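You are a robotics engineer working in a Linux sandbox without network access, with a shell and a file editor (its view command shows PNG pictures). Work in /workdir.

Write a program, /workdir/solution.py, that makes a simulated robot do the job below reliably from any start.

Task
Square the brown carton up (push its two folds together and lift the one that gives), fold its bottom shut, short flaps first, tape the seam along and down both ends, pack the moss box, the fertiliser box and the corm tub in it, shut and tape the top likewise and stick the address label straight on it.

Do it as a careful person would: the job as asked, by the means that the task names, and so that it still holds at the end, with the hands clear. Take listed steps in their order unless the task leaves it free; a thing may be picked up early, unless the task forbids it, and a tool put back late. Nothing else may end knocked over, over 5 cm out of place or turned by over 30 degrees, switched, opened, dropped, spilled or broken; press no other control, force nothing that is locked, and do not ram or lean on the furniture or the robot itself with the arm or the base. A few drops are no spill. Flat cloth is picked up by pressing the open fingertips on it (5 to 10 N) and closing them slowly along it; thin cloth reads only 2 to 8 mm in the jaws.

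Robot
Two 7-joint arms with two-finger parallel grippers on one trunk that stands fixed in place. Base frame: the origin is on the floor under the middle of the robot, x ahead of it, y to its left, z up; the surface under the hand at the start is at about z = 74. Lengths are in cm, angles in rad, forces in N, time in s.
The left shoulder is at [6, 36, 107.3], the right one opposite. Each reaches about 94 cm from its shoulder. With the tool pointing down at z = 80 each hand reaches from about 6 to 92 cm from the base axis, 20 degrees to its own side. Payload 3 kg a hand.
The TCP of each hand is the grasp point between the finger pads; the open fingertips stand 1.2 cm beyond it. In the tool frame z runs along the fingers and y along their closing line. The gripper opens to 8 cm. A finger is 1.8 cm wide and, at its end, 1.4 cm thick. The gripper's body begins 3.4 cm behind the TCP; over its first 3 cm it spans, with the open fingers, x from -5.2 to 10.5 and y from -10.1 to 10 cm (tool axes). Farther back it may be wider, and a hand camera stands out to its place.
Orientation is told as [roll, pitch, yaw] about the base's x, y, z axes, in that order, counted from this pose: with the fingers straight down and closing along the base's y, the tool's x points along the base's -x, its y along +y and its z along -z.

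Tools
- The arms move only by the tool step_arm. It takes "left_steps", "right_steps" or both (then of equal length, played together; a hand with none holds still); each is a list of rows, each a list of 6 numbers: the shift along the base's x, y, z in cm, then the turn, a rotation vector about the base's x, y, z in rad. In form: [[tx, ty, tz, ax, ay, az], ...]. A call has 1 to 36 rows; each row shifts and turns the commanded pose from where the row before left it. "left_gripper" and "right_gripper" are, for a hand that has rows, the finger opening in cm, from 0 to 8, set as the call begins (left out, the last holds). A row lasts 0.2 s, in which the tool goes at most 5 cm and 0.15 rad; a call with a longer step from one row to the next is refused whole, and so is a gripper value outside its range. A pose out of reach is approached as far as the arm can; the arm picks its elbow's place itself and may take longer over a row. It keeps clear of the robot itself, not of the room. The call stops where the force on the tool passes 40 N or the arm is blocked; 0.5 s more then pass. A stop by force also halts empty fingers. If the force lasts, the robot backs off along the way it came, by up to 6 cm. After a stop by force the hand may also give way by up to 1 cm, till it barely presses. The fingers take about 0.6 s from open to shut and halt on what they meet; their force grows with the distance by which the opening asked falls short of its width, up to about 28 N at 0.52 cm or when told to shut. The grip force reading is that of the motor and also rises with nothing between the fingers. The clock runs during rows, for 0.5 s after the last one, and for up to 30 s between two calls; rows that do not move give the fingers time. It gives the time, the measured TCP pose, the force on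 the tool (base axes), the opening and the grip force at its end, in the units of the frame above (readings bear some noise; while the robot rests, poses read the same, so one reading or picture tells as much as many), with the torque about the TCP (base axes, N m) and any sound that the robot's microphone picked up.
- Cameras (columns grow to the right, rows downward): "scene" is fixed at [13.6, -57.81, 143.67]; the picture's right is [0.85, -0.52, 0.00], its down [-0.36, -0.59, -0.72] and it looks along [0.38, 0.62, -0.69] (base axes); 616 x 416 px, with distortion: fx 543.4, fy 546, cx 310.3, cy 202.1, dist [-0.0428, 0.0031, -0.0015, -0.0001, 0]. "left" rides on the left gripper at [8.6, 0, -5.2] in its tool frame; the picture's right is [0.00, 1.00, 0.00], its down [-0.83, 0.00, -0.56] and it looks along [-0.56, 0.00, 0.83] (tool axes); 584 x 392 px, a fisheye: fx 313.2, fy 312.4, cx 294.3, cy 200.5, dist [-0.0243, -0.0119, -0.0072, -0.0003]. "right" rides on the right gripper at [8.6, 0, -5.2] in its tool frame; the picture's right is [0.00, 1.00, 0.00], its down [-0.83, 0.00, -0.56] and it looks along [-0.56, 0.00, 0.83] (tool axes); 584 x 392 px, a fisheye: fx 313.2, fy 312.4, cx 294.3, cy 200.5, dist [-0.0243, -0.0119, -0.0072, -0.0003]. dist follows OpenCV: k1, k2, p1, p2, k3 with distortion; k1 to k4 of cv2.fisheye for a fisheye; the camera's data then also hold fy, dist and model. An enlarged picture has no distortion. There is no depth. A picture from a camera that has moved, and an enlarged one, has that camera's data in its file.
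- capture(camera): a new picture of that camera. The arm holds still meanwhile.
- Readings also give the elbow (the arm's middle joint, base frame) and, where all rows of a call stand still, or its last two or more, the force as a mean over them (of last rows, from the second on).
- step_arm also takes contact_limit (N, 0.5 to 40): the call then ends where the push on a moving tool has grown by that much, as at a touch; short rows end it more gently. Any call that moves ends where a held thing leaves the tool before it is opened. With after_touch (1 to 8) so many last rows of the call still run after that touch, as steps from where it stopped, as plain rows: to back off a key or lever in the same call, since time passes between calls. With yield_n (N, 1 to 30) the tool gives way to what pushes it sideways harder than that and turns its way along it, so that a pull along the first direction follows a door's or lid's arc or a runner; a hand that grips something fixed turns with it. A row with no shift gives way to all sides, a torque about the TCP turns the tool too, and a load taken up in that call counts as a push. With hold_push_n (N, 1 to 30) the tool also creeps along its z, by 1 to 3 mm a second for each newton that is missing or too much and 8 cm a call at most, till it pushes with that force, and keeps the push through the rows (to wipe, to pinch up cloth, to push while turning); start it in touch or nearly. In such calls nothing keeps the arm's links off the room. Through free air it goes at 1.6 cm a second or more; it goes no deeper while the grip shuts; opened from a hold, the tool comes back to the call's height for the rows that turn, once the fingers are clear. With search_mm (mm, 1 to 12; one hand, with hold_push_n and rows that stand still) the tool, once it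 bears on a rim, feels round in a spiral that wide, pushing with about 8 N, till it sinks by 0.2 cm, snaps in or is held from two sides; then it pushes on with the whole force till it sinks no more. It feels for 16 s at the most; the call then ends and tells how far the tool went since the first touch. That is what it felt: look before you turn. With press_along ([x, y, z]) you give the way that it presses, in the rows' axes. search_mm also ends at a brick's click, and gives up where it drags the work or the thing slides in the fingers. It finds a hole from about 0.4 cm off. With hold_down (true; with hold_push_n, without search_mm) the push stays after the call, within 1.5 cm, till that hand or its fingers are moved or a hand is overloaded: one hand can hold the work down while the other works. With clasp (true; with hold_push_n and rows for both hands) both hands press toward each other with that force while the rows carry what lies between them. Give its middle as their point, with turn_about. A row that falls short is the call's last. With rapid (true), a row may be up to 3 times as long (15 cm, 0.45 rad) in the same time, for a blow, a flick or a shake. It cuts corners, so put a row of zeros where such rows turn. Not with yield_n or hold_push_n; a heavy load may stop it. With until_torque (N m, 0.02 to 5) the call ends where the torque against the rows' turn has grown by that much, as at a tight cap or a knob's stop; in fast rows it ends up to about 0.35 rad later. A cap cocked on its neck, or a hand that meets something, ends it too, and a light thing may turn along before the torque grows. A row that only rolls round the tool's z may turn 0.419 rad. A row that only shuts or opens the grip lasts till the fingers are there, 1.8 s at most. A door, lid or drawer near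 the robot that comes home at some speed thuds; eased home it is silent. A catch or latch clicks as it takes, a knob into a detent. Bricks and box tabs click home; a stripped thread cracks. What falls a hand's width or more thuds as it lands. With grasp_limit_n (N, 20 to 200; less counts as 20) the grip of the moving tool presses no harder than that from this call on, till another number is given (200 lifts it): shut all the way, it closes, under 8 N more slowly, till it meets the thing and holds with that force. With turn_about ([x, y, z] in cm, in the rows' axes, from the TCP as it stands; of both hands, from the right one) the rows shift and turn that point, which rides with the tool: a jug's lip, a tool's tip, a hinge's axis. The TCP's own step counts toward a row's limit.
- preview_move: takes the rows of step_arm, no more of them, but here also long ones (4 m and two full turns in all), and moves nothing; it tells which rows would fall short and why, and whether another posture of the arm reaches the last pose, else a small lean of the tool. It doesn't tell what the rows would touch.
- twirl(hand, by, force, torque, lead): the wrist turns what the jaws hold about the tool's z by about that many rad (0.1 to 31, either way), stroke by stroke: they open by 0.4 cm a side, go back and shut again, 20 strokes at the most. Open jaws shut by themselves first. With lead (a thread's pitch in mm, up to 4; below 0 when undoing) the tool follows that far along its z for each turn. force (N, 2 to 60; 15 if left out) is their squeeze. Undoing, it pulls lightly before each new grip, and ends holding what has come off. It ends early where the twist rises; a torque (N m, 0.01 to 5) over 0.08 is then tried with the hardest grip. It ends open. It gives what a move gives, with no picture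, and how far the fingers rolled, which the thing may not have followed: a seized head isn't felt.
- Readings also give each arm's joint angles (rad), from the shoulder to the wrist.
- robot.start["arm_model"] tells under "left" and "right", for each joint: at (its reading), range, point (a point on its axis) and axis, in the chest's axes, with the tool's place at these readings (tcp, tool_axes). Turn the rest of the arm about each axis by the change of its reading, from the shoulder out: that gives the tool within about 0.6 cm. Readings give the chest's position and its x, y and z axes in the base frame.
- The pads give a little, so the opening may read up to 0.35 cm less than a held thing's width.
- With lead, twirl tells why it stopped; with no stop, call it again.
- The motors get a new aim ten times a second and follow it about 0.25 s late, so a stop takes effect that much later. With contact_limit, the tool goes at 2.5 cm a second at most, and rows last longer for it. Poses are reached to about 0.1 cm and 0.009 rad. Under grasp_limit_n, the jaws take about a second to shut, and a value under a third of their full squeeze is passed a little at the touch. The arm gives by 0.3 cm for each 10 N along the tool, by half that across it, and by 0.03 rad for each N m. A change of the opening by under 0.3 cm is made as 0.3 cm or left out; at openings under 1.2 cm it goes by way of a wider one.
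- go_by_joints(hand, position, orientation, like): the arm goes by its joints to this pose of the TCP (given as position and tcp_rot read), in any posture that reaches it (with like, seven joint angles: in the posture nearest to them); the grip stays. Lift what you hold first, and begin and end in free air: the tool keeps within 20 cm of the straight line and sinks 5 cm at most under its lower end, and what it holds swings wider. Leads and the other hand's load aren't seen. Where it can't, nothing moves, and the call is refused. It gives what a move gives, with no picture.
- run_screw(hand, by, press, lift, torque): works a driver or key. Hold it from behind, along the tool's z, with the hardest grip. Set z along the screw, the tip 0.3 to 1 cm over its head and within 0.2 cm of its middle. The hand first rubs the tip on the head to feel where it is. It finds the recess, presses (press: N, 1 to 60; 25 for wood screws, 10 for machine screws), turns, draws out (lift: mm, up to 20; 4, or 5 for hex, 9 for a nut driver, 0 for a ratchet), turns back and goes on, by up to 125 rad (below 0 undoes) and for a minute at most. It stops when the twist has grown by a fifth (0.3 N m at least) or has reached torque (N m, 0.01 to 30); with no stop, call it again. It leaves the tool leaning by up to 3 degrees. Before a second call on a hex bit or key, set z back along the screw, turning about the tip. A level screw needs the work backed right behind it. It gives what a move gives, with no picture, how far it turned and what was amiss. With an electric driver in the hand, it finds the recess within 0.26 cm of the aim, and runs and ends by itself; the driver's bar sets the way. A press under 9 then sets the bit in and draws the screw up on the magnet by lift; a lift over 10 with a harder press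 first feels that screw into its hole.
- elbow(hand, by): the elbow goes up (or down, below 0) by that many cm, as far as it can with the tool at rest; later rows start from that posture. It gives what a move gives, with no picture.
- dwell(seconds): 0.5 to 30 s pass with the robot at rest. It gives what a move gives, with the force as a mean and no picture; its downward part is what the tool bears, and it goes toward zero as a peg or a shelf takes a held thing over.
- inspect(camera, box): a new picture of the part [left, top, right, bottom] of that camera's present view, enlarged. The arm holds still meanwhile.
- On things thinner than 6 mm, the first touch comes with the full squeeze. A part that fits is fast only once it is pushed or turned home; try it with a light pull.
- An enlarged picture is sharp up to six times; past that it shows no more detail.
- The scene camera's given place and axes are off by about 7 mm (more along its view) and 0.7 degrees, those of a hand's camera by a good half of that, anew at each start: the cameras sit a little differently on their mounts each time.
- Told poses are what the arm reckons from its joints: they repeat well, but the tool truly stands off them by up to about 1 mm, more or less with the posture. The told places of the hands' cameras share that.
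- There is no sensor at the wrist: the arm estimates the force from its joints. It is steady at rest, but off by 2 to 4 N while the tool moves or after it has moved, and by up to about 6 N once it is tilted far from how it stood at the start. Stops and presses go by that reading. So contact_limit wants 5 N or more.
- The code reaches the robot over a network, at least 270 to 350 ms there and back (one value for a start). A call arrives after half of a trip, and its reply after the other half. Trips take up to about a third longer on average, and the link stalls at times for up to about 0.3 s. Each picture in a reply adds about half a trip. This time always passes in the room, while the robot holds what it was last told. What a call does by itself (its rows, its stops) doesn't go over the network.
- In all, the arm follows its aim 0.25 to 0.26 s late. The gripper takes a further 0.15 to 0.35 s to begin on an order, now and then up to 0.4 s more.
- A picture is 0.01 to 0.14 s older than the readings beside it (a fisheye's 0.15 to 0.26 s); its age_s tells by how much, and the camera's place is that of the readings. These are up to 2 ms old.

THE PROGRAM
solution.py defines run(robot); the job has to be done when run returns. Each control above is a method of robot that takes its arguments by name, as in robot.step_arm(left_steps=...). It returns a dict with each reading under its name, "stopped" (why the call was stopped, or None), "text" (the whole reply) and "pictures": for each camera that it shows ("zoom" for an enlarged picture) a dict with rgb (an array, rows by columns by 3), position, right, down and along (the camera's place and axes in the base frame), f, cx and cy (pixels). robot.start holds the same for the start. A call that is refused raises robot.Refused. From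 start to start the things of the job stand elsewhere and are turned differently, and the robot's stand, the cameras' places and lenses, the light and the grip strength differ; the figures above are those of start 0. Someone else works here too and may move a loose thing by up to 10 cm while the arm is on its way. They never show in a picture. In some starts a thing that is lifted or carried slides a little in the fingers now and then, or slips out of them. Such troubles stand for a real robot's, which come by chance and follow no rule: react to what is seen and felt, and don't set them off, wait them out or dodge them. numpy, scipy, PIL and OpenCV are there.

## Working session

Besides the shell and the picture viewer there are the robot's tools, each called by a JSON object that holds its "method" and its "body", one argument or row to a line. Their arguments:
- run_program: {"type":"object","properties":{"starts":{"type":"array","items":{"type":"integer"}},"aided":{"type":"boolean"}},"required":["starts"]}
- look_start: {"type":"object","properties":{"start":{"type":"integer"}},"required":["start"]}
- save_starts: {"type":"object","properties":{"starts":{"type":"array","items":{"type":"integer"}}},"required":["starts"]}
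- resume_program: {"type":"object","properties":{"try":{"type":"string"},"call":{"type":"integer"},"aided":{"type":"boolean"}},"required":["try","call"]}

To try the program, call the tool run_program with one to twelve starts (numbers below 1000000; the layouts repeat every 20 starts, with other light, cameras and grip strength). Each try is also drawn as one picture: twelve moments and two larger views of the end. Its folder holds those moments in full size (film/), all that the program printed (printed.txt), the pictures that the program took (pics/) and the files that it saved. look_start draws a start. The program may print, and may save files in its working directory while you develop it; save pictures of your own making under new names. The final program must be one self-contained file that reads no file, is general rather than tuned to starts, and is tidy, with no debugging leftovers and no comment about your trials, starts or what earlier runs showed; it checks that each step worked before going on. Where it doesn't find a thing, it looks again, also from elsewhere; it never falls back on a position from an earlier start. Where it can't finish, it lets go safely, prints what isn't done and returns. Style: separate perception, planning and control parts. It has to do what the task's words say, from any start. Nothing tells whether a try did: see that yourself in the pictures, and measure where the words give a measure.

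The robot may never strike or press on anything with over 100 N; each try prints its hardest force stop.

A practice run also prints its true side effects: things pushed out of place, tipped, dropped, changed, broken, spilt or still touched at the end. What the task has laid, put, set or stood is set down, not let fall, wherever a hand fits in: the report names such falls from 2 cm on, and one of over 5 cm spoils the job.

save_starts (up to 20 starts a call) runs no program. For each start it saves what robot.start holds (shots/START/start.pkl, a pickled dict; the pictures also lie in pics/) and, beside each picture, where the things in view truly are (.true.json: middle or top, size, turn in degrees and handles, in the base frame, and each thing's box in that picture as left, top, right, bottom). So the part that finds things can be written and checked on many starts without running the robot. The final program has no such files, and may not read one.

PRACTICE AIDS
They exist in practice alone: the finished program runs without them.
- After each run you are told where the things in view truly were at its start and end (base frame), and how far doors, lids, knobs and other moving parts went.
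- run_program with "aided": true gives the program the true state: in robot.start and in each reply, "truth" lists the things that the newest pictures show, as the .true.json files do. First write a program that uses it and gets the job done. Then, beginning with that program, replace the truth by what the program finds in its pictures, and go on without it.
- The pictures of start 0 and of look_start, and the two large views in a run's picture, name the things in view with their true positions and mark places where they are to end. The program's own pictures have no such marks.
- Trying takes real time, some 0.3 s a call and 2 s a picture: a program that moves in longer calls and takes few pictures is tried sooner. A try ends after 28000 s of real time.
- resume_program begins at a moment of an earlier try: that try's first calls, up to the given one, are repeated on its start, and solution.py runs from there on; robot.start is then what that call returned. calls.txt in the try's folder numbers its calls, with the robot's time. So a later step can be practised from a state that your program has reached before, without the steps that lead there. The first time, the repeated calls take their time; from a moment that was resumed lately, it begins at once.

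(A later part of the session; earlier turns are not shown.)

```bash
cd /workdir; cat src/44_job.py
```

```text
# ======================================================================================
# Control: the job
# ======================================================================================

NO_LOAD = np.zeros((0, 4))
UNKNOWN_BENCH = [upright_box(60, -10, 0, 80, 200, 17), upright_box(98, -10, 0, 50, 200, 27)]


class Job:
    """The steps of the job. Each looks before it acts, checks its result and raises Trouble if that is wrong."""

    def __init__(self, robot):
        self.hands = Hands(robot)
        self.planner = self.hands.planner
        self.eyes = Eyes(self.hands)
        self.world = None
        self.places = {}
        self.surveys = 0
        self.gun_longer = 0.0

    def note(self, **changes):
        self.world = replace(self.world, **changes)
        self.planner.boxes = self.world.boxes()

    def travel(self, hand, posture, *poses):
        self.hands.travel(hand, list(poses), POSTURE[posture])

    def travel_both(self, postures, *pairs):
        for k, hand in enumerate(HANDS):
            self.travel(hand, postures[k], *[pair[k] for pair in pairs])

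    def park(self, *hands):
        for hand in hands:
            self.hands.park(hand, self.world.carton.y)

    # ---------------------------------------------------------------------------- looking

    def survey(self):
        self.planner.boxes = UNKNOWN_BENCH
        offset = 4 * self.surveys * heading(140 * self.surveys)
        self.surveys += 1
        self.world = find_world(self.eyes.survey(offset))
        self.note()

    def views_round(self, target, facing, azimuths, elevation=58, distance=38):
        """Views of the target by both hands, from so many degrees to either side of the way it is faced."""
        views = []
        self.park("right")
        for hand, sign in (("left", -1), ("right", 1)):
            views += self.eyes.look(hand, *[viewpoint(target, facing + sign * azimuth, elevation, distance)
                                            for azimuth in azimuths])
            self.park(hand)
        for view in views:
            view.hide([box.widened() for box in self.world.gun.boxes()])
        return views

    def look_at_flat(self):
        flat = self.world.carton
        views = self.views_round(flat.at(0, 0, TABLE), 0, (35,), 62, 42)
        flat = fit_outline(views, "card", [flat], 28) or find_flat_carton(views)
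        if flat is None:
            raise Trouble("the flat carton was not found")
        self.note(carton=flat)
        return flat

    def look_at_carton(self, *guesses):
        self.note(carton=guesses[0])
        self.views = self.views_round(guesses[0].middle, guesses[0].yaw + 90, (95, 35))
        carton = find_carton(self.views, guesses)
        if carton is None:
            raise Trouble("the carton was not found as it should be")
        self.note(carton=carton)
        return carton

    # ---------------------------------------------------------------------------- the goods

    def look_for_article(self, name):
        """Looks where the article was, then ever farther round that place."""
        last = self.world.goods[name]
        for offset, azimuth in ((0 * X, -20), (-8 * X + 8 * Y, 20), (8 * X - 8 * Y, -40), (-10 * X - 10 * Y, 0)):
            views = self.eyes.look("left", viewpoint(last.at(0, 0, TABLE) + offset, azimuth, 62, 40))
            seen = views and find_article(views, name, any_way=True, near=last.values(), within=25.0)
            if seen:
                self.note(goods={**self.world.goods, name: seen})
                return seen
        raise Trouble("the %s was not found" % name)

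    def take(self, name):
        """Picks an article up with the left hand; gives it and the grip."""
        hands = self.hands
        self.park("right")
        for _ in range(4):
            article = self.world.goods[name]
            grip, _ = choose_grip(article, self.world.boxes(without=article))
            self.travel("left", "overhead", backed(grip.pose, 9), grip.pose)
            seen = fit_outline(self.eyes.look("left"), GOODS[name][0], [article], 9)
            if seen is None:
                self.look_for_article(name)
                continue
            self.note(goods={**self.world.goods, name: seen})
            if seen.near(article, 1.0, 8):
                break
        else:
            raise Trouble("the %s does not stay where it is seen" % name)
        turn = yawed(seen.yaw - article.yaw)
        grip.pose = seen.at(0, 0, 0) + turn @ (grip.pose[0] - article.at(0, 0, 0)), turn @ grip.pose[1]
        hands.go("left", backed(grip.pose, 3), step=2, grip=grip.opening)
        if hands.go("left", grip.pose, step=0.5, contact_limit=9):
            raise Trouble("the fingers landed on the %s" % name)
        hands.grip("left", 0, grasp_limit_n=20)
        if abs(hands.opening("left") - grip.width) > 0.6:
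            raise Trouble("the %s is not in the jaws" % name)
        self.note(goods={key: thing for key, thing in self.world.goods.items() if key != name})
        self.planner.load["left"] = grip.load(seen)
        hands.go("left", backed(grip.pose, 2), step=0.7)
        hands.go("left", backed(grip.pose, 9), step=2.5)
        return seen, grip

    def let_go_of(self, grip):
        if self.hands.opening("left") < grip.width - 0.6:
            raise Trouble("the load has left the jaws")
        self.hands.grip("left", min(8.0, grip.width + 1.2))
        self.planner.load["left"] = NO_LOAD

    def set_down(self, article, grip):
        """Puts the held article on the table as given."""
        boxes = self.world.boxes()
        pose = choose_grip(article, boxes, grip.width)[0].pose
        self.travel("left", "overhead", backed(pose, 9), pose)
        self.hands.go("left", backed(pose, 1.5), step=2)
        self.hands.go("left", backed(pose, 0.05), step=0.3, contact_limit=8)
        self.let_go_of(grip)
        self.note(goods={**self.world.goods, article.name: article})
        self.hands.go("left", backed(pose, 9), step=2)

    def make_room(self, occupied):
        """Sets aside the goods that are in the way of the occupied balls."""
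        for name, article in list(self.world.goods.items()):
            if gap_to_boxes(occupied, [article.boxes()[0].widened()]) < GOODS_GAP:
                spot = free_spot(self.planner, self.world, article, occupied)
                if spot is not article:
                    self.set_down(spot, self.take(name)[1])

    # ---------------------------------------------------------------------------- squaring

    def lay_out(self):
        """Chooses the places to work in, clears them and slides the flat carton to the first."""
        self.planner.boxes = self.world.fixed_boxes()
        for stage in (BOTTOM, TURNING, TOP):
            self.places[stage] = choose_work_place(self.planner, self.world, stage, self.world.goods.values())
        track = choose_squaring_track(self.planner, self.world)
        self.note()
        goal = FlatCarton(*track[-1])
        self.make_room(np.vstack([SQUARING.occupied(goal), *at_places(DRAG_BALLS, track)]
                                 + [stage.occupied(place) for stage, place in self.places.items()]))
        for _ in range(3):
            flat = self.look_at_flat()
            if flat.near(goal, 1.5, 5):
                return
            self.slide([FlatCarton(*place) for place in drag_track(self.world, goal.values())[0]])
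        raise Trouble("the flat carton could not be slid into place")

    def slide(self, track):
        hands = self.hands
        self.travel_both(("slide left", "slide right"), drag_pair(track[0], 9), drag_pair(track[0], 0), drag_pair(track[-1], 0))
        hands.both(drag_pair(track[0], 1.5), step=2, grip=5)
        hands.both(drag_pair(track[0], 0.6), step=0.3)
        unloaded = [hands.force(hand)[2] for hand in HANDS]
        hands.both(drag_pair(track[0], -0.15), step=0.15)
        lifts = [np.clip((hands.force(hand)[2] - zero - 10) / 33, -0.3, 0.3) for hand, zero in zip(HANDS, unloaded)]
        pressed = [[shifted(pose, lift * Z) for pose, lift in zip(drag_pair(flat, -0.15), lifts)] for flat in track]
        hands.both(pressed[0], pressed[0], step=0.15)
        hands.both(*pressed[1:], step=1.0, turn=0.05)
        hands.both(drag_pair(track[-1], 9), step=2)
        self.note(carton=track[-1])

    def square(self):
        hands, flat = self.hands, self.world.carton

        def outside(gap, height):
            return fold_stop(flat, -gap, height=height), fold_lift(flat, 33 + gap, max(height, 0.9))

        self.travel_both(("flat left", "flat right"), outside(1, 9), outside(1, 0.25), opening_pairs(flat, 33)[-1])
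        hands.both(outside(1, 2), step=2, grip=3)
        hands.both(outside(1, 0.25), outside(0.2, 0.25), step=0.3)
        if not hands.go("right", fold_lift(flat, 30, 0.9), step=0.15, contact_limit=6):
            raise Trouble("the folds were not where they were seen")
        span = 30 + (hands.aim["right"][0] - fold_lift(flat, 30, 0.9)[0]) @ flat.along
        pairs = opening_pairs(flat, span)
        hands.both(pairs[0], step=0.2)
        hands.both(pairs[1], step=0.3)
        if (hands.force("right") - hands.force("left")) @ flat.along < 12:
            raise Trouble("the fingers slid off the fold")
        for pair in pairs[2:]:
            hands.both(pair, step=0.5, turn=0.06)
        self.note(carton=squared(flat))
        hands.go("right", wall_arc(flat, span, 79, 0.6), step=0.2)
        hands.go("left", *[shifted(pairs[-1][0], up * Z - back * flat.along) for back, up in ((1, 1), (5, 20), (14, 25))], step=2)
        hands.go("right", *[wall_arc(flat, span, *at) for at in ((90, 0.55), (100, 0.55), (110, 0.3), (120, 0), (128, -0.1))], step=1)
        hands.go("right", wall_arc(flat, span, 138, -0.15), step=0.15, contact_limit=8)
        hands.go("right", *[wall_arc(flat, span, angle, -0.15) for angle in (130, 120, 110, 100, 90)], step=1)
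        hands.go("right", *[shifted(hands.aim["right"], out * flat.along + up * Z) for out, up in ((1, 1), (3, 14))], step=1.5)
        if abs(self.look_at_carton(squared(flat)).skew) > 15:
            raise Trouble("the carton has sprung back")

    # ---------------------------------------------------------------------------- turning

    def stand(self, standing):
        """Takes the lying carton by a flap and stands it up as given."""
        hands, lying = self.hands, self.world.carton
        goal = replace(standing, yaw=standing.yaw - lying.skew)
        grip = stand_pose(lying, goal, 0)
        turning = [stand_pose(lying, goal, k / 9, min(3, k)) for k in range(1, 10)]
        self.travel("left", "stand up", shifted(backed(grip, 6), 8 * Z), grip, *turning[2::3])
        hands.go("left", backed(grip, 6), backed(grip, 3), step=2, grip=3)
        if hands.go("left", grip, step=0.5, contact_limit=9):
            raise Trouble("the fingers met the flap's edge")
        hands.grip("left", 0, grasp_limit_n=200)
        hands.go("left", *turning, step=1.5, turn=0.08)
        hands.go("left", stand_pose(lying, goal, 1, 0.6), step=1)
        hands.go("left", stand_pose(lying, goal, 1, 0.05), step=0.2)
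        hands.grip("left", 3)
        hands.go("left", backed(hands.aim["left"], 10), step=2)
        self.look_at_carton(standing)

    def stand_on_flaps(self):
        self.stand(self.places[BOTTOM])

    def lay_down(self):
        """Clasps the carton by its short walls and tips it away from the robot."""
        hands, standing = self.hands, self.world.carton
        lying = self.places[TURNING]

        def pair(part, half_width, lift=0.0):
            return clasp_pair(standing, lying, part, half_width, lift)

        self.travel_both(("clasp left", "clasp right"), pair(0, 13, 12), pair(0, 10), pair(0.5, 10), pair(1, 10))
        hands.both(pair(0, 12, 3), step=3, grip=5)
        hands.both(pair(0, 12), step=1)
        hands.both(pair(0, 11), step=1)
        hands.both(pair(0, 9.95), step=0.2)
        hands.both(pair(0, 9.95, 1.5), step=0.5)
        hands.both(*[pair(k / 9, 9.95, 1.5) for k in range(1, 10)], step=1.5, turn=0.1)
        hands.both(pair(1, 9.95, 0.3), pair(1, 10.8, 0.3), step=0.3)
        hands.both(pair(1, 12, 0.3), pair(1, 12, 5), step=1)
        hands.both(pair(1, 14, 18), step=3)
        self.look_at_carton(lying)

    def stand_upright(self):
        self.stand(replace(self.places[TOP], flaps=(OPEN, SHUT)))

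    # ---------------------------------------------------------------------------- packing

    def spread_flaps(self):
        """Bends the long flaps outwards, so that the hand can reach down into the carton."""
        hands, carton = self.hands, self.world.carton
        self.travel_both(("spread left", "far side"), *[spread_pair(carton, *at) for at in ((22, 10), (22,), (-100,))])
        hands.both(spread_pair(carton, 22, 4), step=2, grip=5)
        hands.both(spread_pair(carton, 22), step=1)
        hands.both(*[spread_pair(carton, angle) for angle in range(0, -101, -20)], step=0.5)
        hands.wait(5)
        hands.both(*[spread_pair(carton, *at) for at in ((-70,), (-40,), (-30, 3))], step=1)
        hands.both(spread_pair(carton, -30, 12), step=3)
        spread = replace(carton, flaps=((*carton.flaps[0][:2], -57, -57), SHUT))
        if max(self.look_at_carton(spread, carton).flaps[0][2:]) > -35:
            raise Trouble("the long flaps do not stay spread")

    def pack(self, name):
        hands, carton = self.hands, self.world.carton
        along, floor = PACKING[name]
        article, grip = self.take(name)
        inward = -np.sign(along)
        low = max(79.9, floor + article.size[2] + TIP - GRIP_DEPTH + 0.1)
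        self.travel("left", "pack, camera left" if along > 0 else "pack, camera right",
                    pack_pose(carton, along + inward, 100), pack_pose(carton, along, low))
        hands.go("left", pack_pose(carton, along + inward, 92), step=3)
        hands.go("left", pack_pose(carton, along + inward, low + 5), pack_pose(carton, along, low + 2.5), step=1)
        hands.go("left", pack_pose(carton, along, low), step=0.3, contact_limit=25)
        self.let_go_of(grip)
        hands.go("left", pack_pose(carton, along + inward / 2, 86), step=1)
        hands.go("left", pack_pose(carton, along + inward, 100), step=3)
        top = patch(carton.at(along, 0, floor + article.size[2]), 1.5 * carton.along, 1.5 * carton.side)
        if coloured_share(self.eyes.look("left"), GOODS[name][0], top) < 0.3:
            raise Trouble("the %s is not seen in the carton" % name)

    # ---------------------------------------------------------------------------- closing

    def fold_short_flaps(self):
        """Bends both short flaps well past flat, as far as the load allows, since they spring back."""
        hands, carton = self.hands, self.world.carton
        radius, limits, rest = (3.3, (121, 106), 60) if carton.stance == "upright" else (2.3, (150, 150), 80)

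        def pair(angle):
            return short_flap_pair(carton, angle, radius, np.interp(angle, [0, 60, 150], [60, 50, 44]), limits)

        start = min(-25, *[angle - 20 for angle in carton.flaps[0][:2]])
        self.travel_both(("end left", "end right"), [shifted(backed(pose, 4), 8 * Z) for pose in pair(start)], pair(start), pair(120))
        hands.both(pair(start), step=2, grip=4)
        hands.both(*[pair(angle) for angle in (0, 20, 40, 60, 90, limits[1] - 25)], step=0.5)
        hands.both(pair(limits[0]), step=0.15)
        hands.wait(7)
        hands.both(pair(100), pair(rest - 5), [shifted(backed(pose, 4), 2 * Z) for pose in pair(rest - 5)], step=0.6)
        hands.both([shifted(backed(pose, 10), 10 * Z) for pose in pair(rest - 5)], step=3)
        folded = replace(carton, flaps=((rest, rest, *carton.flaps[0][2:]), carton.flaps[1]))
        if min(self.look_at_carton(folded, carton).flaps[0][:2]) < 40:
            raise Trouble("the short flaps have sprung back")

    def hold_short_flaps(self):
        """The right hand keeps the short flaps flat. The empty carton tips easily, so it is held between their tips."""
        hands, carton = self.hands, self.world.carton
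        if carton.stance == "upright":
            hands.go("right", short_flap_holder(carton, 5.5), step=2, grip=8)
            hands.go("right", short_flap_holder(carton, -0.3), step=0.4)
        else:
            hands.go("right", short_flap_holder(carton, 3), step=2, grip=2.8)
            hands.go("right", short_flap_holder(carton, -0.2), step=0.6)
            hands.grip("right", 4.6)
            hands.go("right", short_flap_holder(carton, -1.4), step=0.3)

    def fold_long_flaps(self):
        """Folds both long flaps over the short ones and ends with the left hand holding them shut."""
        hands, carton = self.hands, self.world.carton
        near, far = [min(angle, 0) for angle in carton.flaps[0][2:]]
        start = near_flap_pose(carton, near - 16)
        near_way = [near_flap_pose(carton, angle) for angle in (near / 2, 0, 20, 45, 70, 94)]
        far_way = [far_flap_pose(carton, angle) for angle in (far, far * 2 / 3, far / 3, 0, 20, 45, 70, 97)]
        self.travel("left", "near side", shifted(backed(start, 4), 3 * Z), *near_way[1::2])
        self.travel("right", "far side", short_flap_holder(carton, 12), short_flap_holder(carton, 0), far_way[0])
        self.hold_short_flaps()
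        hands.go("left", start, step=1.5, grip=5)
        hands.go("left", *near_way, step=0.5)
        hands.go("left", shifted(near_way[-1], -0.65 * Z), step=0.2)
        if carton.stance == "on flaps":
            hands.grip("right", 3)
        hands.go("right", short_flap_holder(carton, 3, 3.3), short_flap_holder(carton, 9, 4), step=1)
        outside = shifted(far_way[0], 2 * carton.side)
        hands.go("right", shifted(outside, 7 * Z), step=2, grip=5)
        hands.go("right", outside, step=1)
        hands.go("right", *far_way, step=0.5)
        hands.wait(6)
        hands.go("left", near_flap_pose(carton, 60), near_flap_pose(carton, 20), shifted(near_flap_pose(carton, -10), 7 * Z), step=1)
        self.note(carton=replace(carton, flaps=((90, 90, 48, 90), carton.flaps[1])))
        self.travel("left", "hold shut", seam_hover(carton), seam_holder(carton, 0))
        hands.go("left", seam_holder(carton, 6, side=-3), step=2, grip=8)
        hands.go("left", seam_holder(carton, 4, side=-1.5), seam_holder(carton, 2, side=-0.3), seam_holder(carton, 1), step=0.6)
        hands.go("left", seam_holder(carton, -0.9), step=0.2)
        hands.go("right", shifted(far_way[-1], 3 * Z), shifted(far_way[-1], 16 * Z + 3 * carton.side), step=1.5)
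        self.note(carton=replace(carton, flaps=(SHUT, carton.flaps[1])))

    def lean_holder(self, carton, *tilts):
        self.hands.go("left", *[seam_holder(carton, -0.9, tilt) for tilt in tilts], step=1, turn=0.06)

    def take_gun(self):
        hands = self.hands
        for _ in range(3):
            views = self.eyes.look("right", viewpoint(self.world.gun.at(-3, 0, 77), self.world.gun.yaw + 30, 65, 30))
            gun = find_gun(views, self.world.gun)
            if gun is None:
                continue
            self.note(gun=gun)
            self.travel("right", "overhead", gun_grip(gun, 9), gun_grip(gun))
            seen = fit_outline(self.eyes.look("right"), "green", [gun], 20, whole=0.2)
            if seen and seen.near(gun, 0.8, 4):
                break
        else:
            raise Trouble("the tape gun was not found")
        hands.go("right", gun_grip(gun, 3), step=2, grip=4.5)
        if hands.go("right", gun_grip(gun), step=0.4, contact_limit=9):
            raise Trouble("the fingers landed on the tape gun")
        hands.grip("right", 0)
        if abs(hands.opening("right") - 2.2) > 0.4:
            raise Trouble("the tape gun is not in the jaws")
        self.gun_home = gun
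        self.note(gun=None)
        self.planner.load["right"] = GUN_BALLS
        hands.go("right", gun_grip(gun, 3), step=0.5)
        hands.go("right", gun_grip(gun, 9), step=2)

    def put_gun_back(self):
        hands, gun = self.hands, self.gun_home
        self.travel("right", "overhead", gun_grip(gun, 9), gun_grip(gun))
        hands.go("right", gun_grip(gun, 1.5), step=2)
        hands.go("right", gun_grip(gun, -0.05), step=0.2, contact_limit=12)
        hands.grip("right", 4.5)
        self.planner.load["right"] = NO_LOAD
        self.note(gun=gun)
        hands.go("right", gun_grip(gun, 9), step=2)

    def roll(self, carton, stations, **options):
        self.hands.go("right", *tape_poses(carton, stations, self.gun_longer), **options)

    def anchor_tape(self, carton):
        """Rolls the gun up the left wall, pressing harder each time, till the tape is heard to come off the roll."""
        for deeper, lean in ((0, 10), (0.4, 10), (0.4, 15), (0.9, 6)):
            stations = [(along + deeper, height, lean) for along, height, _ in TAPE_UP]
            self.roll(carton, TAPE_START[2:], step=1)
            self.hands.sounds.clear()
            self.roll(carton, stations, step=0.3)
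            if "rip" in self.hands.sounds:
                return
            self.roll(carton, [(TAPE_START[2][0], *stations[-1][1:])], step=1)
        self.roll(carton, TAPE_START[::-1], step=2)
        raise Trouble("the tape does not stick to the carton")

    def start_tape(self, carton):
        """Sticks the tape to the left wall and draws it onto the top, where the roller's push is set by feel."""
        self.gun_longer = 0.0
        self.travel("right", "tape", *tape_poses(carton, TAPE_START + TAPE_ALONG[:1]))
        self.roll(carton, TAPE_START[1:2], step=2)
        unloaded = self.hands.force("right")[2]
        self.anchor_tape(carton)
        self.roll(carton, TAPE_CORNER, step=0.3)
        for _ in range(3):
            excess = self.hands.force("right")[2] - unloaded - 11
            if abs(excess) < 3.5:
                break
            self.gun_longer += excess / 25
            self.roll(carton, TAPE_CORNER[-1:], step=0.15)
        self.roll(carton, TAPE_ALONG[:1], step=0.3)

    def end_tape(self, held, carton):
        """The left hand moves behind the gun, which rolls on along the seam and down the right wall and cuts."""
        hands = self.hands
        hands.go("left", seam_holder(held, 2), step=0.6)
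        hands.go("left", seam_holder(held, 2.5, side=-5), shifted(seam_holder(held, 6, side=-11), -13 * held.along), step=2)
        self.travel("left", "end left", end_holder(carton, 8, -22), end_holder(carton, 0))
        self.roll(carton, TAPE_ALONG[1:], step=0.6)
        hands.go("left", end_holder(carton, 5, -14), end_holder(carton, 2), step=2, grip=7)
        hands.go("left", end_holder(carton, -0.8), step=0.3)
        self.roll(carton, TAPE_OVER, step=0.3, turn=0.04)
        self.roll(carton, TAPE_DOWN, step=0.3)
        hands.sounds.clear()
        for station in TAPE_CUT:
            self.roll(carton, [station], step=0.5, turn=0.04)
            if "snap" in hands.sounds:
                break
        self.roll(carton, TAPE_AWAY, step=0.6)
        hands.go("left", end_holder(carton, 2), end_holder(carton, 10, -16), step=1.5)
        if "snap" not in hands.sounds:
            print("The tape was not heard to be cut.")

    def tape(self):
        self.fold_long_flaps()
        held = self.world.carton
        views = self.eyes.look("right", *[viewpoint(held.middle, held.yaw + turn, 55, 34) for turn in (180, 225)])
        for view in views:
            view.hide([box.widened() for box in self.world.gun.boxes()])
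        carton = find_carton(views, [held]) or held
        self.park("right")
        self.lean_holder(held, 42, 32, 22, 12)
        self.take_gun()
        self.travel("right", "overhead", (vec(52, held.y - 40, 112), self.hands.aim["right"][1]))
        self.lean_holder(held, 22, 32, 42, 52)
        self.start_tape(carton)
        self.end_tape(held, carton)
        self.park("left")
        self.put_gun_back()
        bare = untaped_parts(self.look_at_carton(carton), self.views)
        if bare:
            raise Trouble("there is no tape on " + " and ".join(bare))

    # ---------------------------------------------------------------------------- the label

    def take_label(self):
        hands, label = self.hands, self.world.feeder.label()
        views = self.eyes.look("left", viewpoint(label.at(0, 0, label.z), label.yaw, 48, 22))
        label = find_label(views, label)
        if label is None:
            raise Trouble("the label was not found")
        grip = label_grip(label)
        self.travel("left", "take label", shifted(grip, 3 * Z - 6 * label.along), grip)
        hands.go("left", shifted(grip, -3 * label.along), step=1.5, grip=5)
        hands.go("left", grip, step=0.5)
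        hands.grip("left", 0, grasp_limit_n=200)
        hands.go("left", shifted(grip, 1.5 * (Z - label.along)), step=0.3)
        hands.go("left", *[shifted(grip, up * Z - back * label.along) for back, up in ((4, 5), (8, 12))], step=0.8)
        self.planner.load["left"] = LABEL_BALLS

    def stick_label(self):
        hands, spot = self.hands, label_spot(self.world.carton)
        self.take_label()
        self.travel("left", "lay label", label_lay(spot, 10), label_lay(spot))
        self.travel("right", "press label", label_press(spot, 9, 9), label_press(spot, 2.9, 0))
        hands.go("left", label_lay(spot, 3), step=1.5)
        hands.go("left", label_lay(spot, 0.1), step=0.25)
        hands.go("right", label_press(spot, 2.9, 2), step=1, grip=2.5)
        hands.go("right", label_press(spot, 2.9, -0.5), step=0.25)
        hands.grip("left", 1.5)
        self.planner.load["left"] = NO_LOAD
        hands.go("left", backed(label_lay(spot, 0.1), 3), step=0.3)
        hands.go("left", backed(label_lay(spot, 0.1), 18), step=2)
        hands.go("right", label_press(spot, 2.9, 2), step=0.7)
        for along in (0.0, -2.9):
            hands.go("right", label_press(spot, along, 1.5, 12), step=1.5)
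            hands.go("right", label_press(spot, along, -0.45, 12), step=0.25)
            hands.go("right", label_press(spot, along, 1.5, 12), step=0.7)
        hands.go("right", label_press(spot, 6, 14, 12), step=2)
        self.look_at_carton(self.world.carton)

    def steps(self):
        return [("look the bench over", self.survey),
                ("make room", self.lay_out),
                ("square the carton", self.square),
                ("stand it bottom up", self.stand_on_flaps),
                ("fold the bottom's short flaps", self.fold_short_flaps),
                ("shut and tape the bottom", self.tape),
                ("lay the carton down", self.lay_down),
                ("stand it upright", self.stand_upright),
                ("spread the top's long flaps", self.spread_flaps),
                *[("pack the " + name, partial(self.pack, name)) for name in GOODS],
                ("fold the top's short flaps", self.fold_short_flaps),
                ("shut and tape the top", self.tape),
                ("stick the label on", self.stick_label)]


def run(robot):
    job = Job(robot)
    for name, step in job.steps():
        step()
```

```bash
cd /workdir; cat src/32_strokes.py; cat src/40_hands.py
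```

```text
# ======================================================================================
# Planning: the strokes of the job
# ======================================================================================

# Joint angles that suit each kind of stroke; the planner starts its search from them.
POSTURE = {
    "overhead": (0.0, 0.0, 0.0, 2.2, 0.0, 1.0, 0.0),
    "slide left": (0.45, 0.6, 0.15, 2.2, 0.0, 0.35, -0.3),
    "slide right": (0.2, 0.5, 0.1, 2.3, 0.0, 0.3, 1.0),
    "flat left": (0.45, 0.6, 0.15, 2.2, 0.0, 0.35, -1.0),
    "flat right": (1.0, 0.6, -0.8, 2.45, 1.3, 0.55, 0.9),
    "end left": (0.3, 0.4, 0.3, 2.2, 1.6, 0.7, 0.7),
    "end right": (0.3, 0.5, -0.6, 2.3, 1.3, 1.4, 0.4),
    "near side": (1.0, 0.1, 0.3, 2.4, -1.4, 1.0, -0.8),
    "far side": (0.2, 0.3, 0.0, 1.8, 0.0, 1.5, -3.0),
    "stand up": (0.7, 0.4, 0.5, 2.35, -1.8, 1.1, -0.5),
    "hold shut": (1.7, 1.3, -1.1, 1.5, 0.6, 1.1, 1.7),
    "tape": (-0.1, 0.7, 0.5, 1.2, 0.4, 2.4, 0.2),
    "clasp left": (0.3, 0.5, 0.3, 2.3, 2.2, 1.2, -0.9),
    "clasp right": (0.1, 0.5, -0.5, 2.4, 1.4, 1.8, -0.8),
    "spread left": (1.0, 0.1, 0.3, 2.4, -1.0, 1.0, 0.0),
    "pack, camera left": (0.5, 0.4, 0.3, 1.8, -0.1, 1.3, -0.8),
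    "pack, camera right": (1.8, 1.1, -1.5, 1.6, 1.1, 1.5, 1.8),
    "take label": (0.3, 0.4, 0.1, 2.3, -2.3, 0.5, -2.1),
    "lay label": (0.8, 0.5, 0.0, 2.0, 1.6, 0.6, -0.6),
    "press label": (0.3, 0.5, -0.6, 2.3, 1.3, 1.4, -2.7),
}
TIP, EDGE, FINGER, CARD = 1.2, 0.85, 1.4, 0.35


def leaning(point, inward, tilt, edge=0.0, camera_up=True):
    """Fingers tilted from the vertical towards inward, with their upper (+) or lower (-) tip edge at the point."""
    fingers, up = sin(tilt) * inward - cos(tilt) * Z, cos(tilt) * inward + sin(tilt) * Z
    return point - TIP * fingers - edge * up, axes_zx(fingers, up if camera_up else -up)


def inwards(thing):
    """The ways towards the middle for the left hand and the right hand."""
    return thing.along, -thing.along


def blend(first, second, part):
    start = first.values()[:3]
    x, y, yaw = start + part * (second.values()[:3] - start)
    return replace(first, x=x, y=y, yaw=yaw)


def drag_pair(flat, height):
    """Both hands' fingertips so far above the flat carton."""
    camera_side = heading(flat.yaw + 225)
    return [leaning(flat.at(along, 0, TABLE + top + height), camera_side, 0) for along, top in ((-11, 0.9), (11, 1.1))]


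def fold_stop(flat, along, tilt=4.0, height=0.25):
    """The left fingertips against the left fold, which has moved on by along."""
    return leaning(flat.at(along - 16.5, 0, TABLE + height), flat.along, tilt, EDGE, camera_up=False)


def fold_lift(flat, along, height):
    """The right fingertips in the right fold, measured from where the left fold lay."""
    return leaning(flat.at(along - 16.5, 0, TABLE + height), -flat.along, 4, EDGE)


def opening_pairs(flat, span):
    """The left fold is pushed along the table while the right one is lifted, so that the walls rise."""
    stages = [(2, 1.4, 4, 0.25), (8, 1.3, 4, 0.25), (13, 1.0, 4, 0.3), (20, 0.8, 4, 0.35), (30, 0.7, 4, 0.4),
              (40, 0.6, 10, 0.7), (50, 0.5, 17, 0.9), (60, 0.3, 23, 1.05), (70, 0.2, 27, 1.15), (79, 0.1, 27, 1.15)]
    return [(fold_stop(flat, 12.9 - 13 * cos(angle) + squeeze / 2, tilt, height),
             fold_lift(flat, span - squeeze / 2, 0.45 + 13 * sin(angle))) for angle, squeeze, tilt, height in stages]


def wall_arc(flat, span, angle, press=0.0):
    """The right fingertips on the upper right fold as the walls swing to this angle."""
    return fold_lift(flat, span - 13 * cos(79) + 13 * cos(angle), 0.45 + 13 * sin(angle) - press)


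def squared(flat):
    return Carton(*flat.at(4.1, 0, 0)[:2], flat.yaw)


def stand_pose(lying, standing, part, lift=0.0):
    """The left hand on the near flap of the left wall, part of the way from lying to standing."""
    now, angle = blend(lying, standing, part), 90 * part
    foot = Carton.MIDDLE[standing.stance] - TABLE + 0.1
    middle = now.at(0, 0, TABLE + Carton.SHORT * cos(angle) + foot * sin(angle) + lift)
    turn = rotation(-now.along, angle)
    tool = rotation(-now.along, angle - 60) @ axes_zy(-Z, now.along)
    return middle + turn @ (-10.17 * now.along - 9.7 * now.side + 2 * Z), tool


def clasp_pair(standing, lying, part, half_width, lift=0.0):
    """Both hands' fingertips on the short walls, part of the way from standing to lying."""
    now, angle = blend(standing, lying, part), 90 * part
    middle = now.at(0, 0, TABLE + 11.05 * cos(angle) + Carton.SHORT * sin(angle) + lift)
    point = middle + rotation(-now.along, angle) @ (2.5 * Z - 4 * now.side)
    roll, pair = rotation(-now.along, angle - 60), []
    for inward in inwards(now):
        position, axes = leaning(-half_width * inward, inward, 83)
        pair.append((point + roll @ position, roll @ axes))
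    return pair


def flap_pose(hinge, inward, angle, radius, tilt, camera_up=True):
    """Fingertips that roll on a flap's outer face without sliding; their lower edge bears at the radius."""
    along, face = sin(angle) * inward + cos(angle) * Z, sin(angle) * Z - cos(angle) * inward
    if angle > 90 - tilt:
        return leaning(hinge + radius * along + CARD * face, inward, tilt, -EDGE, camera_up)
    if angle >= -tilt:
        return leaning(hinge + (radius + 2 * EDGE) * along + CARD * face, inward, tilt, EDGE, camera_up)
    rim = leaning(hinge + Carton.FLAP * along + CARD * face, inward, tilt, EDGE, camera_up)
    return backed(rim, radius + 2 * EDGE - Carton.FLAP)


def short_flap_pair(carton, angle, radius, tilt, limits=(180, 180)):
    return [flap_pose(carton.middle + 4.2 * Z - 10 * inward, inward, min(angle, limit), radius, tilt)
            for inward, limit in zip(inwards(carton), limits)]


def short_flap_holder(carton, height, back=2.7):
    """The right hand with one finger at the tip of each short flap."""
    return leaning(carton.middle + (4.55 + height) * Z + back * carton.side, -carton.side, 15, -EDGE, camera_up=False)


def near_flap_pose(carton, angle, radius=3.9):
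    tilt = np.interp(angle, [45, 94], [70, 64])
    return flap_pose(carton.middle + 4.55 * Z - 6.5 * carton.side, carton.side, angle, radius, tilt)


def far_flap_pose(carton, angle):
    hinge = carton.middle + 4.55 * Z + 6.5 * carton.side - 3 * carton.along
    return flap_pose(hinge, -carton.side, angle, 3.8, np.interp(angle, [-57, 0], [5, 20]), camera_up=False)


def spread_pair(carton, angle, lift=0.0):
    """Both hands hooked inside the long flaps."""
    pair = []
    for inward, last_tilt in ((carton.side, 18), (-carton.side, 0)):
        along, face = sin(angle) * inward + cos(angle) * Z, cos(angle) * inward - sin(angle) * Z
        point = carton.middle + (4.55 + lift) * Z - 6.5 * inward + 5 * along + 0.2 * face
        pair.append(leaning(point, inward, np.interp(angle, [-80, 0, 22], [last_tilt, 28, 30]), -EDGE, camera_up=False))
    return pair


def seam_point(carton, along, height, side=0.0):
    return carton.middle + (4.8 + height) * Z + along * carton.along + side * carton.side


def seam_holder(carton, height, tilt=52.0, side=0.0):
    """The open left hand with one finger on each long flap, aslant so that the gun can pass."""
    return leaning(seam_point(carton, 5, height, side), yawed(35) @ carton.side, tilt, -EDGE, camera_up=False)


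def seam_hover(carton):
    return shifted(seam_holder(carton, 12, side=-11), -9 * carton.along)


def end_holder(carton, height, along=-7.5):
    """The open left hand astride the laid tape."""
    return leaning(seam_point(carton, along, height), carton.along, 48, -EDGE)


# The gun is gripped next to its roll, with the hand tilted so that the handle rests against the camera.
GUN_GRIP, GUN_TILT = vec(-4.2, -1.72, 0.0), 17.0
GUN_AXES = np.column_stack([(-cos(GUN_TILT), 0, sin(GUN_TILT)), Y, (-sin(GUN_TILT), 0, -cos(GUN_TILT))])
ROLLER = GUN_AXES @ vec(18.35, -3.28, 0.0)
GUN_BALLS = placed(np.array(
    row_of_balls((-14, -1.7, 0), (-3, -1.7, 0), 1.6, 6) + row_of_balls((14.2, -5, -1.7), (14.2, -5, 1.7), 1.3, 3)
    + row_of_balls((-2, -2, -1.3), (12, -3.5, -1.3), 1.6, 7)
    + [np.r_[point, 2.9] for point in disc(vec(*Gun.HUB, 0), 3)[::3]]), (-GUN_AXES @ GUN_GRIP, GUN_AXES))

# The roller's way as (along, height over the top, the gun's lean): up the left wall, along the seam, down the right wall.
TAPE_START = [(-15, 7, 10), (-14, -3.8, 10), (-12.3, -3.8, 10)]
TAPE_UP = [(-10.5, -3.8, 10), (-10.5, -1.2, 10)]
TAPE_CORNER = [(-10.5, 0, 10), (-10.7, 0.5, 10), (-10.5, 1.0, 10), (-9.3, 1.0, 8), (-8, 0.8, 8)]
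TAPE_ALONG = [(-5.5, 0.8, 8), (8.5, 0.8, 10)]
TAPE_OVER = [(10.3 + 0.9 * sin(turn), 0.9 * cos(turn) - 0.05, 10 + turn * 2 / 3) for turn in (0, 15, 30, 45, 60, 75, 90)]
TAPE_DOWN = [(11.15, -0.7, 70), (10.8, -1.1, 70), (10.8, -4.6, 70)]
TAPE_CUT = [(11.35, -4.6, lean) for lean in (55, 45, 38, 33, 29, 25)]
TAPE_AWAY = [(13, -4.6, 25), (16, -3, 25), (17, 6, 25)]


def gun_grip(gun, height=0.0):
    return gun.at(*GUN_GRIP[:2], 76.9 + height), yawed(gun.yaw) @ GUN_AXES.T


def tape_poses(carton, stations, longer=0.0):
    """Tool poses for the roller's stations; the roller stands so much farther from the jaws than usual."""
    poses = []
    for along, height, lean in stations:
        nose = -cos(lean) * Z - sin(lean) * carton.along
        roll = sin(lean) * Z - cos(lean) * carton.along
        tool = np.column_stack([nose, roll, np.cross(nose, roll)]) @ GUN_AXES.T
        poses.append((seam_point(carton, along, height) - tool @ ROLLER - longer * nose, tool))
    return poses


# Where each of the goods goes: its place along the carton and the height that it rests at.
PACKING = {"moss box": (4.0, 74.8), "fertiliser box": (4.0, 78.8), "corm tub": (-4.0, 74.8)}


def pack_pose(carton, along, z):
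    """The hand over the carton's long axis, its camera over the other half."""
    return carton.at(along, 0, z), axes_zx(-Z, -np.sign(along) * carton.along)


LABEL_BALLS = np.array(row_of_balls((0, 0, 3), (0, 0, 7), 3.2, 3))


def label_grip(label):
    """The jaws, tilted to clear the table, round the end of the label that juts from the feeder."""
    fingers = cos(40) * label.along - sin(40) * Z
    return label.at(-1.43, 0, label.z + 0.4) - (1.35 + TIP) * fingers, axes_zx(fingers, -label.side)


def label_spot(carton):
    """Where the label is to lie: on the near half of the top, along the seam."""
    x, y, z = seam_point(carton, 0, 0, -3.2)
    return Label(x, y, carton.yaw, z)


def label_lay(spot, height=0.0):
    """The held label slants down so that its free third lies on the spot."""
    fingers = cos(46) * spot.along - sin(46) * Z
    return spot.at(1.43, 0, spot.z + height) - 5.1 * fingers, axes_zx(fingers, -spot.side)


def label_press(spot, along, height, tilt=42.0):
    return leaning(spot.at(along, 0, spot.z + height), -spot.along, tilt, -EDGE, camera_up=False)


# ======================================================================================
# Control: the hands
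# ======================================================================================

class Hands:
    """Moves the two arms and keeps their latest readings."""

    def __init__(self, robot):
        self.robot = robot
        self.reading = robot.start
        self.planner = Planner(robot.start)
        self.aim = {hand: self.pose(hand) for hand in HANDS}
        self.sounds = []

    def pose(self, hand):
        turn = Rotation.from_euler("xyz", self.reading[hand + "_tcp_rot"]).as_matrix()
        return vec(*self.reading[hand + "_position"]), turn @ TOOL_DOWN

    def joints(self, hand):
        return vec(*self.reading[hand + "_joint angles"])

    def force(self, hand):
        return vec(*self.reading[hand + "_ft_force"])

    def opening(self, hand):
        return self.reading[hand + "_opening"]

    def balls(self, hand):
        return self.planner.balls(hand, self.joints(hand))

    def _note(self, reply):
        self.reading = reply
        for hand in HANDS:
            self.planner.opening[hand] = self.opening(hand)
        for line in reply["text"].splitlines():
            if line.startswith("heard:"):
                self.sounds += [word.strip() for word in line[len("heard:"):].split(",")]

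    def wait(self, seconds):
        self._note(self.robot.dwell(seconds=seconds))

    def _rows(self, paths, step, turn):
        rows = {hand: [] for hand in paths}
        paths = {hand: [self.aim[hand]] + path for hand, path in paths.items()}
        for i in range(max(map(len, paths.values())) - 1):
            legs = {}
            for hand, path in paths.items():
                a, b = path[min(i, len(path) - 1)], path[min(i + 1, len(path) - 1)]
                legs[hand] = np.r_[b[0] - a[0], turn_between(a[1], b[1])]
            size = max(max(np.linalg.norm(leg[:3]) / step, np.linalg.norm(leg[3:]) / turn) for leg in legs.values())
            count = max(1, math.ceil(size - 1e-6))
            for hand, leg in legs.items():
                rows[hand] += [(leg / count).tolist()] * count
        return rows

    def move(self, paths, step=4.0, turn=0.13, grip=None, **options):
        """Plays {hand: poses} together; step (cm) and turn (rad) are the most for one row.

        With a contact_limit it tells whether the hand touched something.
        """
        rows = self._rows(paths, step, turn)
        if grip is not None:
            options.update({hand + "_gripper": grip for hand in paths})
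        for first in range(0, len(next(iter(rows.values()))), 36):
            steps = {hand + "_steps": rows[hand][first:first + 36] for hand in rows}
            self._note(self.robot.step_arm(**steps, **options))
            if self.reading["stopped"]:
                self.aim.update({hand: self.pose(hand) for hand in paths})
                if "contact_limit" in options:
                    return True
                raise Trouble("a move was stopped: " + self.reading["stopped"])
        for hand, path in paths.items():
            self.aim[hand], (position, axes) = path[-1], self.pose(hand)
            give = 1.2 + np.linalg.norm(self.force(hand)) / 15
            twist = np.linalg.norm(turn_between(axes, path[-1][1]))
            if np.linalg.norm(position - path[-1][0]) > give or twist > 0.1:
                self.aim[hand] = self.pose(hand)
                raise Trouble("the %s hand fell short of its aim" % hand)
        return False

    def go(self, hand, *poses, **options):
        return self.move({hand: list(poses)}, **options)

    def both(self, *pairs, **options):
        """Plays (left pose, right pose) pairs."""
        return self.move({hand: [pair[k] for pair in pairs] for k, hand in enumerate(HANDS)}, **options)

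    def grip(self, hand, opening, **options):
        self.go(hand, *[self.aim[hand]] * 6, grip=opening, **options)

    def travel(self, hand, poses, posture):
        """Goes round all obstacles to the first pose, in a posture that suits the poses after it too."""
        start = self.joints(hand)
        for q in self.planner.way(hand, start, poses, [vec(*posture), start], self.balls(other(hand))):
            self._swing(hand, q)
        if np.linalg.norm(self.aim[hand][0] - poses[0][0]) > 0.8:
            self.go(hand, poses[0])

    def park(self, hand, y):
        """Takes the hand up and to its own side of y, out of the other hand's way."""
        position = vec(38, y + (33 if hand == "left" else -33), 112)
        if np.linalg.norm(self.aim[hand][0] - position) > 3:
            self.travel(hand, [(position, TOOL_DOWN)], POSTURE["overhead"])

    def _swing(self, hand, q):
        arm = self.planner.arms[hand]
        position, axes = arm.pose(q)
        angles = Rotation.from_matrix(axes @ TOOL_DOWN.T).as_euler("xyz")
        try:
            self._note(self.robot.go_by_joints(hand=hand, position=position.tolist(),
                                               orientation=angles.tolist(), like=q.tolist()))
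        except self.robot.Refused:
            start = self.joints(hand)
            count = int(np.abs(q - start).max() / 0.12) + 2
            self.go(hand, *[arm.pose(between) for between in np.linspace(start, q, count)[1:]])
            return
        self.aim[hand] = self.pose(hand)
        if self.reading["stopped"]:
            raise Trouble("a move was stopped: " + self.reading["stopped"])

    def shoot(self, hand):
        """A picture from the hand's camera, with what is needed to place it."""
        picture = self.robot.capture(camera=hand)["pictures"][hand]
        return Shot(hand, picture, self.pose(hand), self.opening(hand), self.balls(other(hand)))


class Eyes:
    """Takes the hand cameras to viewpoints and turns their pictures into views."""

    def __init__(self, hands):
        self.hands = hands
        self.mounts, self.tables = {}, {}

    def _shots(self, hand, viewpoints):
        shots = []
        for pose in viewpoints:
            try:
                self.hands.travel(hand, [pose], POSTURE["overhead"])
            except NoWay:
                continue
            shots.append(self.hands.shoot(hand))
        return shots

    def _view(self, shot):
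        return View(shot, self.mounts[shot.hand], self.tables[shot.hand])

    def survey(self, offset):
        """Views of the whole bench, which also tell how the cameras sit and how they show the table."""
        viewpoints = {hand: [shifted(pose, offset) for pose in survey_viewpoints(hand)] for hand in HANDS}
        self.hands.travel("right", viewpoints["right"][-1:], POSTURE["overhead"])
        shots = {"left": self._shots("left", viewpoints["left"]), "right": self._shots("right", viewpoints["right"][::-1])}
        if min(map(len, shots.values())) < 3:
            raise Trouble("the bench could not be looked over")
        self.mounts = find_mounts(shots["left"] + shots["right"])
        self.tables = {hand: table_tints(shots[hand]) for hand in HANDS}
        return [self._view(shot) for hand in HANDS for shot in shots[hand]]

    def look(self, hand, *viewpoints):
        """Views from those of the viewpoints that can be reached; without any, from where the hand is."""
        shots = self._shots(hand, viewpoints) if viewpoints else [self.hands.shoot(hand)]
        return [self._view(shot) for shot in shots]
```

```bash
cd /workdir; ./lg 073_start0 | tail -22 | cut -c1-200; echo; ./lg 073_start1 | tail -8 | cut -c1-240; echo; ./lg 073_start5 | tail -8 | cut -c1-240; ls runs/073_start0 runs/073_start0/film | head -40
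```

```text
  #136 fold_long_flaps:345 L(50.1 -18.8 92.3) F(-1 3 7) o7.99
  #137 fold_long_flaps:346 L(50.2 -18.9 91.3) F(-1 4 24) o7.99
  #138 fold_long_flaps:347 R(55.5 -10.4 107.0) F(-1 -2 -0) o5.00
  FIT Carton  (48.3 -13.4 -88.5 3.2 90.0 90.0 90.0 90.0) v2 ERR -0.05 -0.24 0.4 | z85.1 w88 T?,0,10,1 B90,90,90,90
  #144 lean_holder:351 L(51.1 -18.4 91.2) F(-1 -2 17) o7.99
  FIT Gun  (54.8 -42.1 -3.4) v1 
  FIT Gun  (55.1 -42.2 -3.4) v1 ERR 0.30 0.08 -0.4 | z76.9 tilt0
  #149 take_gun:367 R(50.5 -43.6 79.8) F(-3 1 2) o4.49
  #150 take_gun:368 R(50.5 -43.6 76.8) F(-3 -1 2) o4.49
  #151 take_gun:370 R(50.6 -43.6 76.9) F(-4 -2 6) o2.18
  #152 take_gun:376 R(50.5 -43.6 79.8) F(-1 0 -3) o2.18
  #153 take_gun:377 R(50.5 -43.6 85.8) F(-1 -2 -2) o2.18
  #156 lean_holder:351 L(50.2 -18.9 91.2) F(0 2 23) o7.99
  #159 start_tape:409 R(47.9 0.7 104.8) F(-0 -0 -5) o2.18
  #160 anchor_tape:396 R(47.9 -1.0 104.7) F(0 -2 -5) o2.18
  #161 anchor_tape:398 R(48.0 -2.6 107.3) F(-0 2 -7) o2.21 rip, rip
  #162 start_tape:412 R(48.0 -4.6 109.8) F(1 2 9) o2.18 rip, rip
  #163 start_tape:419 R(48.2 -7.1 109.8) F(0 0 7) o2.18 rip
  #164 end_tape:424 L(50.1 -18.7 93.3) F(-0 5 4) o7.99
  #165 end_tape:425 L(39.0 -6.0 97.3) F(-1 2 2) o7.99
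TROUBLE 5 a move was stopped: stopped (left hand): the force on the tool passed its limit at 40 N (the readings are from after the stop); the commanded pose is now the measure
END (limit)

  #75 square:201 R(48.4 -39.9 88.7) F(0 2 -1) o3.01
  #76 square:202 R(48.4 -42.9 102.6) F(-1 2 -1) o3.01
  FIT Carton  (48.3 -29.8 -89.8 3.8 1.5 3.0 1.1 -1.5) v4 ERR 0.17 0.10 -0.4 | z80.8 w85 T0,0,0,0 B0,0,0,0
STEP 3 stand it bottom up call 88 t=188
  REFUSED go_by_joints it found no way there; nothing moved
  #89 travel:26 L(35.7 -16.4 95.6) F(1 -2 0) o2.99
TROUBLE 3 the left hand fell short of its aim
END (limit)

  FIT Gun  (50.0 -36.1 3.4) v1 
  REFUSED go_by_joints it found no way there; nothing moved
  #163 travel:26 R(45.8 -38.1 86.0) F(-1 0 1) o5.06
  FIT Gun  (50.2 -36.1 3.4) v1 ERR 0.26 0.11 0.4 | z76.9 tilt0
  #165 take_gun:367 R(45.8 -38.0 79.8) F(-0 2 1) o4.54
  #166 take_gun:368 R(45.9 -38.0 78.3) F(-0 2 0) o4.54 STOP row 6 (right hand): the arm was blocked (forearm on the oth
TROUBLE 5 the fingers landed on the tape gun
END (limit)
runs/073_start0:
calls.txt
data.pkl
film
film.png
log.txt
pics
printed.txt
s107.png
s109.png
s11.png
s112.png
s114.png
s13.png
s140.png
s142.png
s146.png
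s148.png
s15.png
s17.png
s19.png
s21.png
s24.png
s27.png
s3.png
s39.png
s42.png
s5.png
s68.png
s7.png
s70.png
s73.png
s75.png
s88.png
s9.png
s90.png
s93.png
s95.png
solution.py
state1.pkl
```

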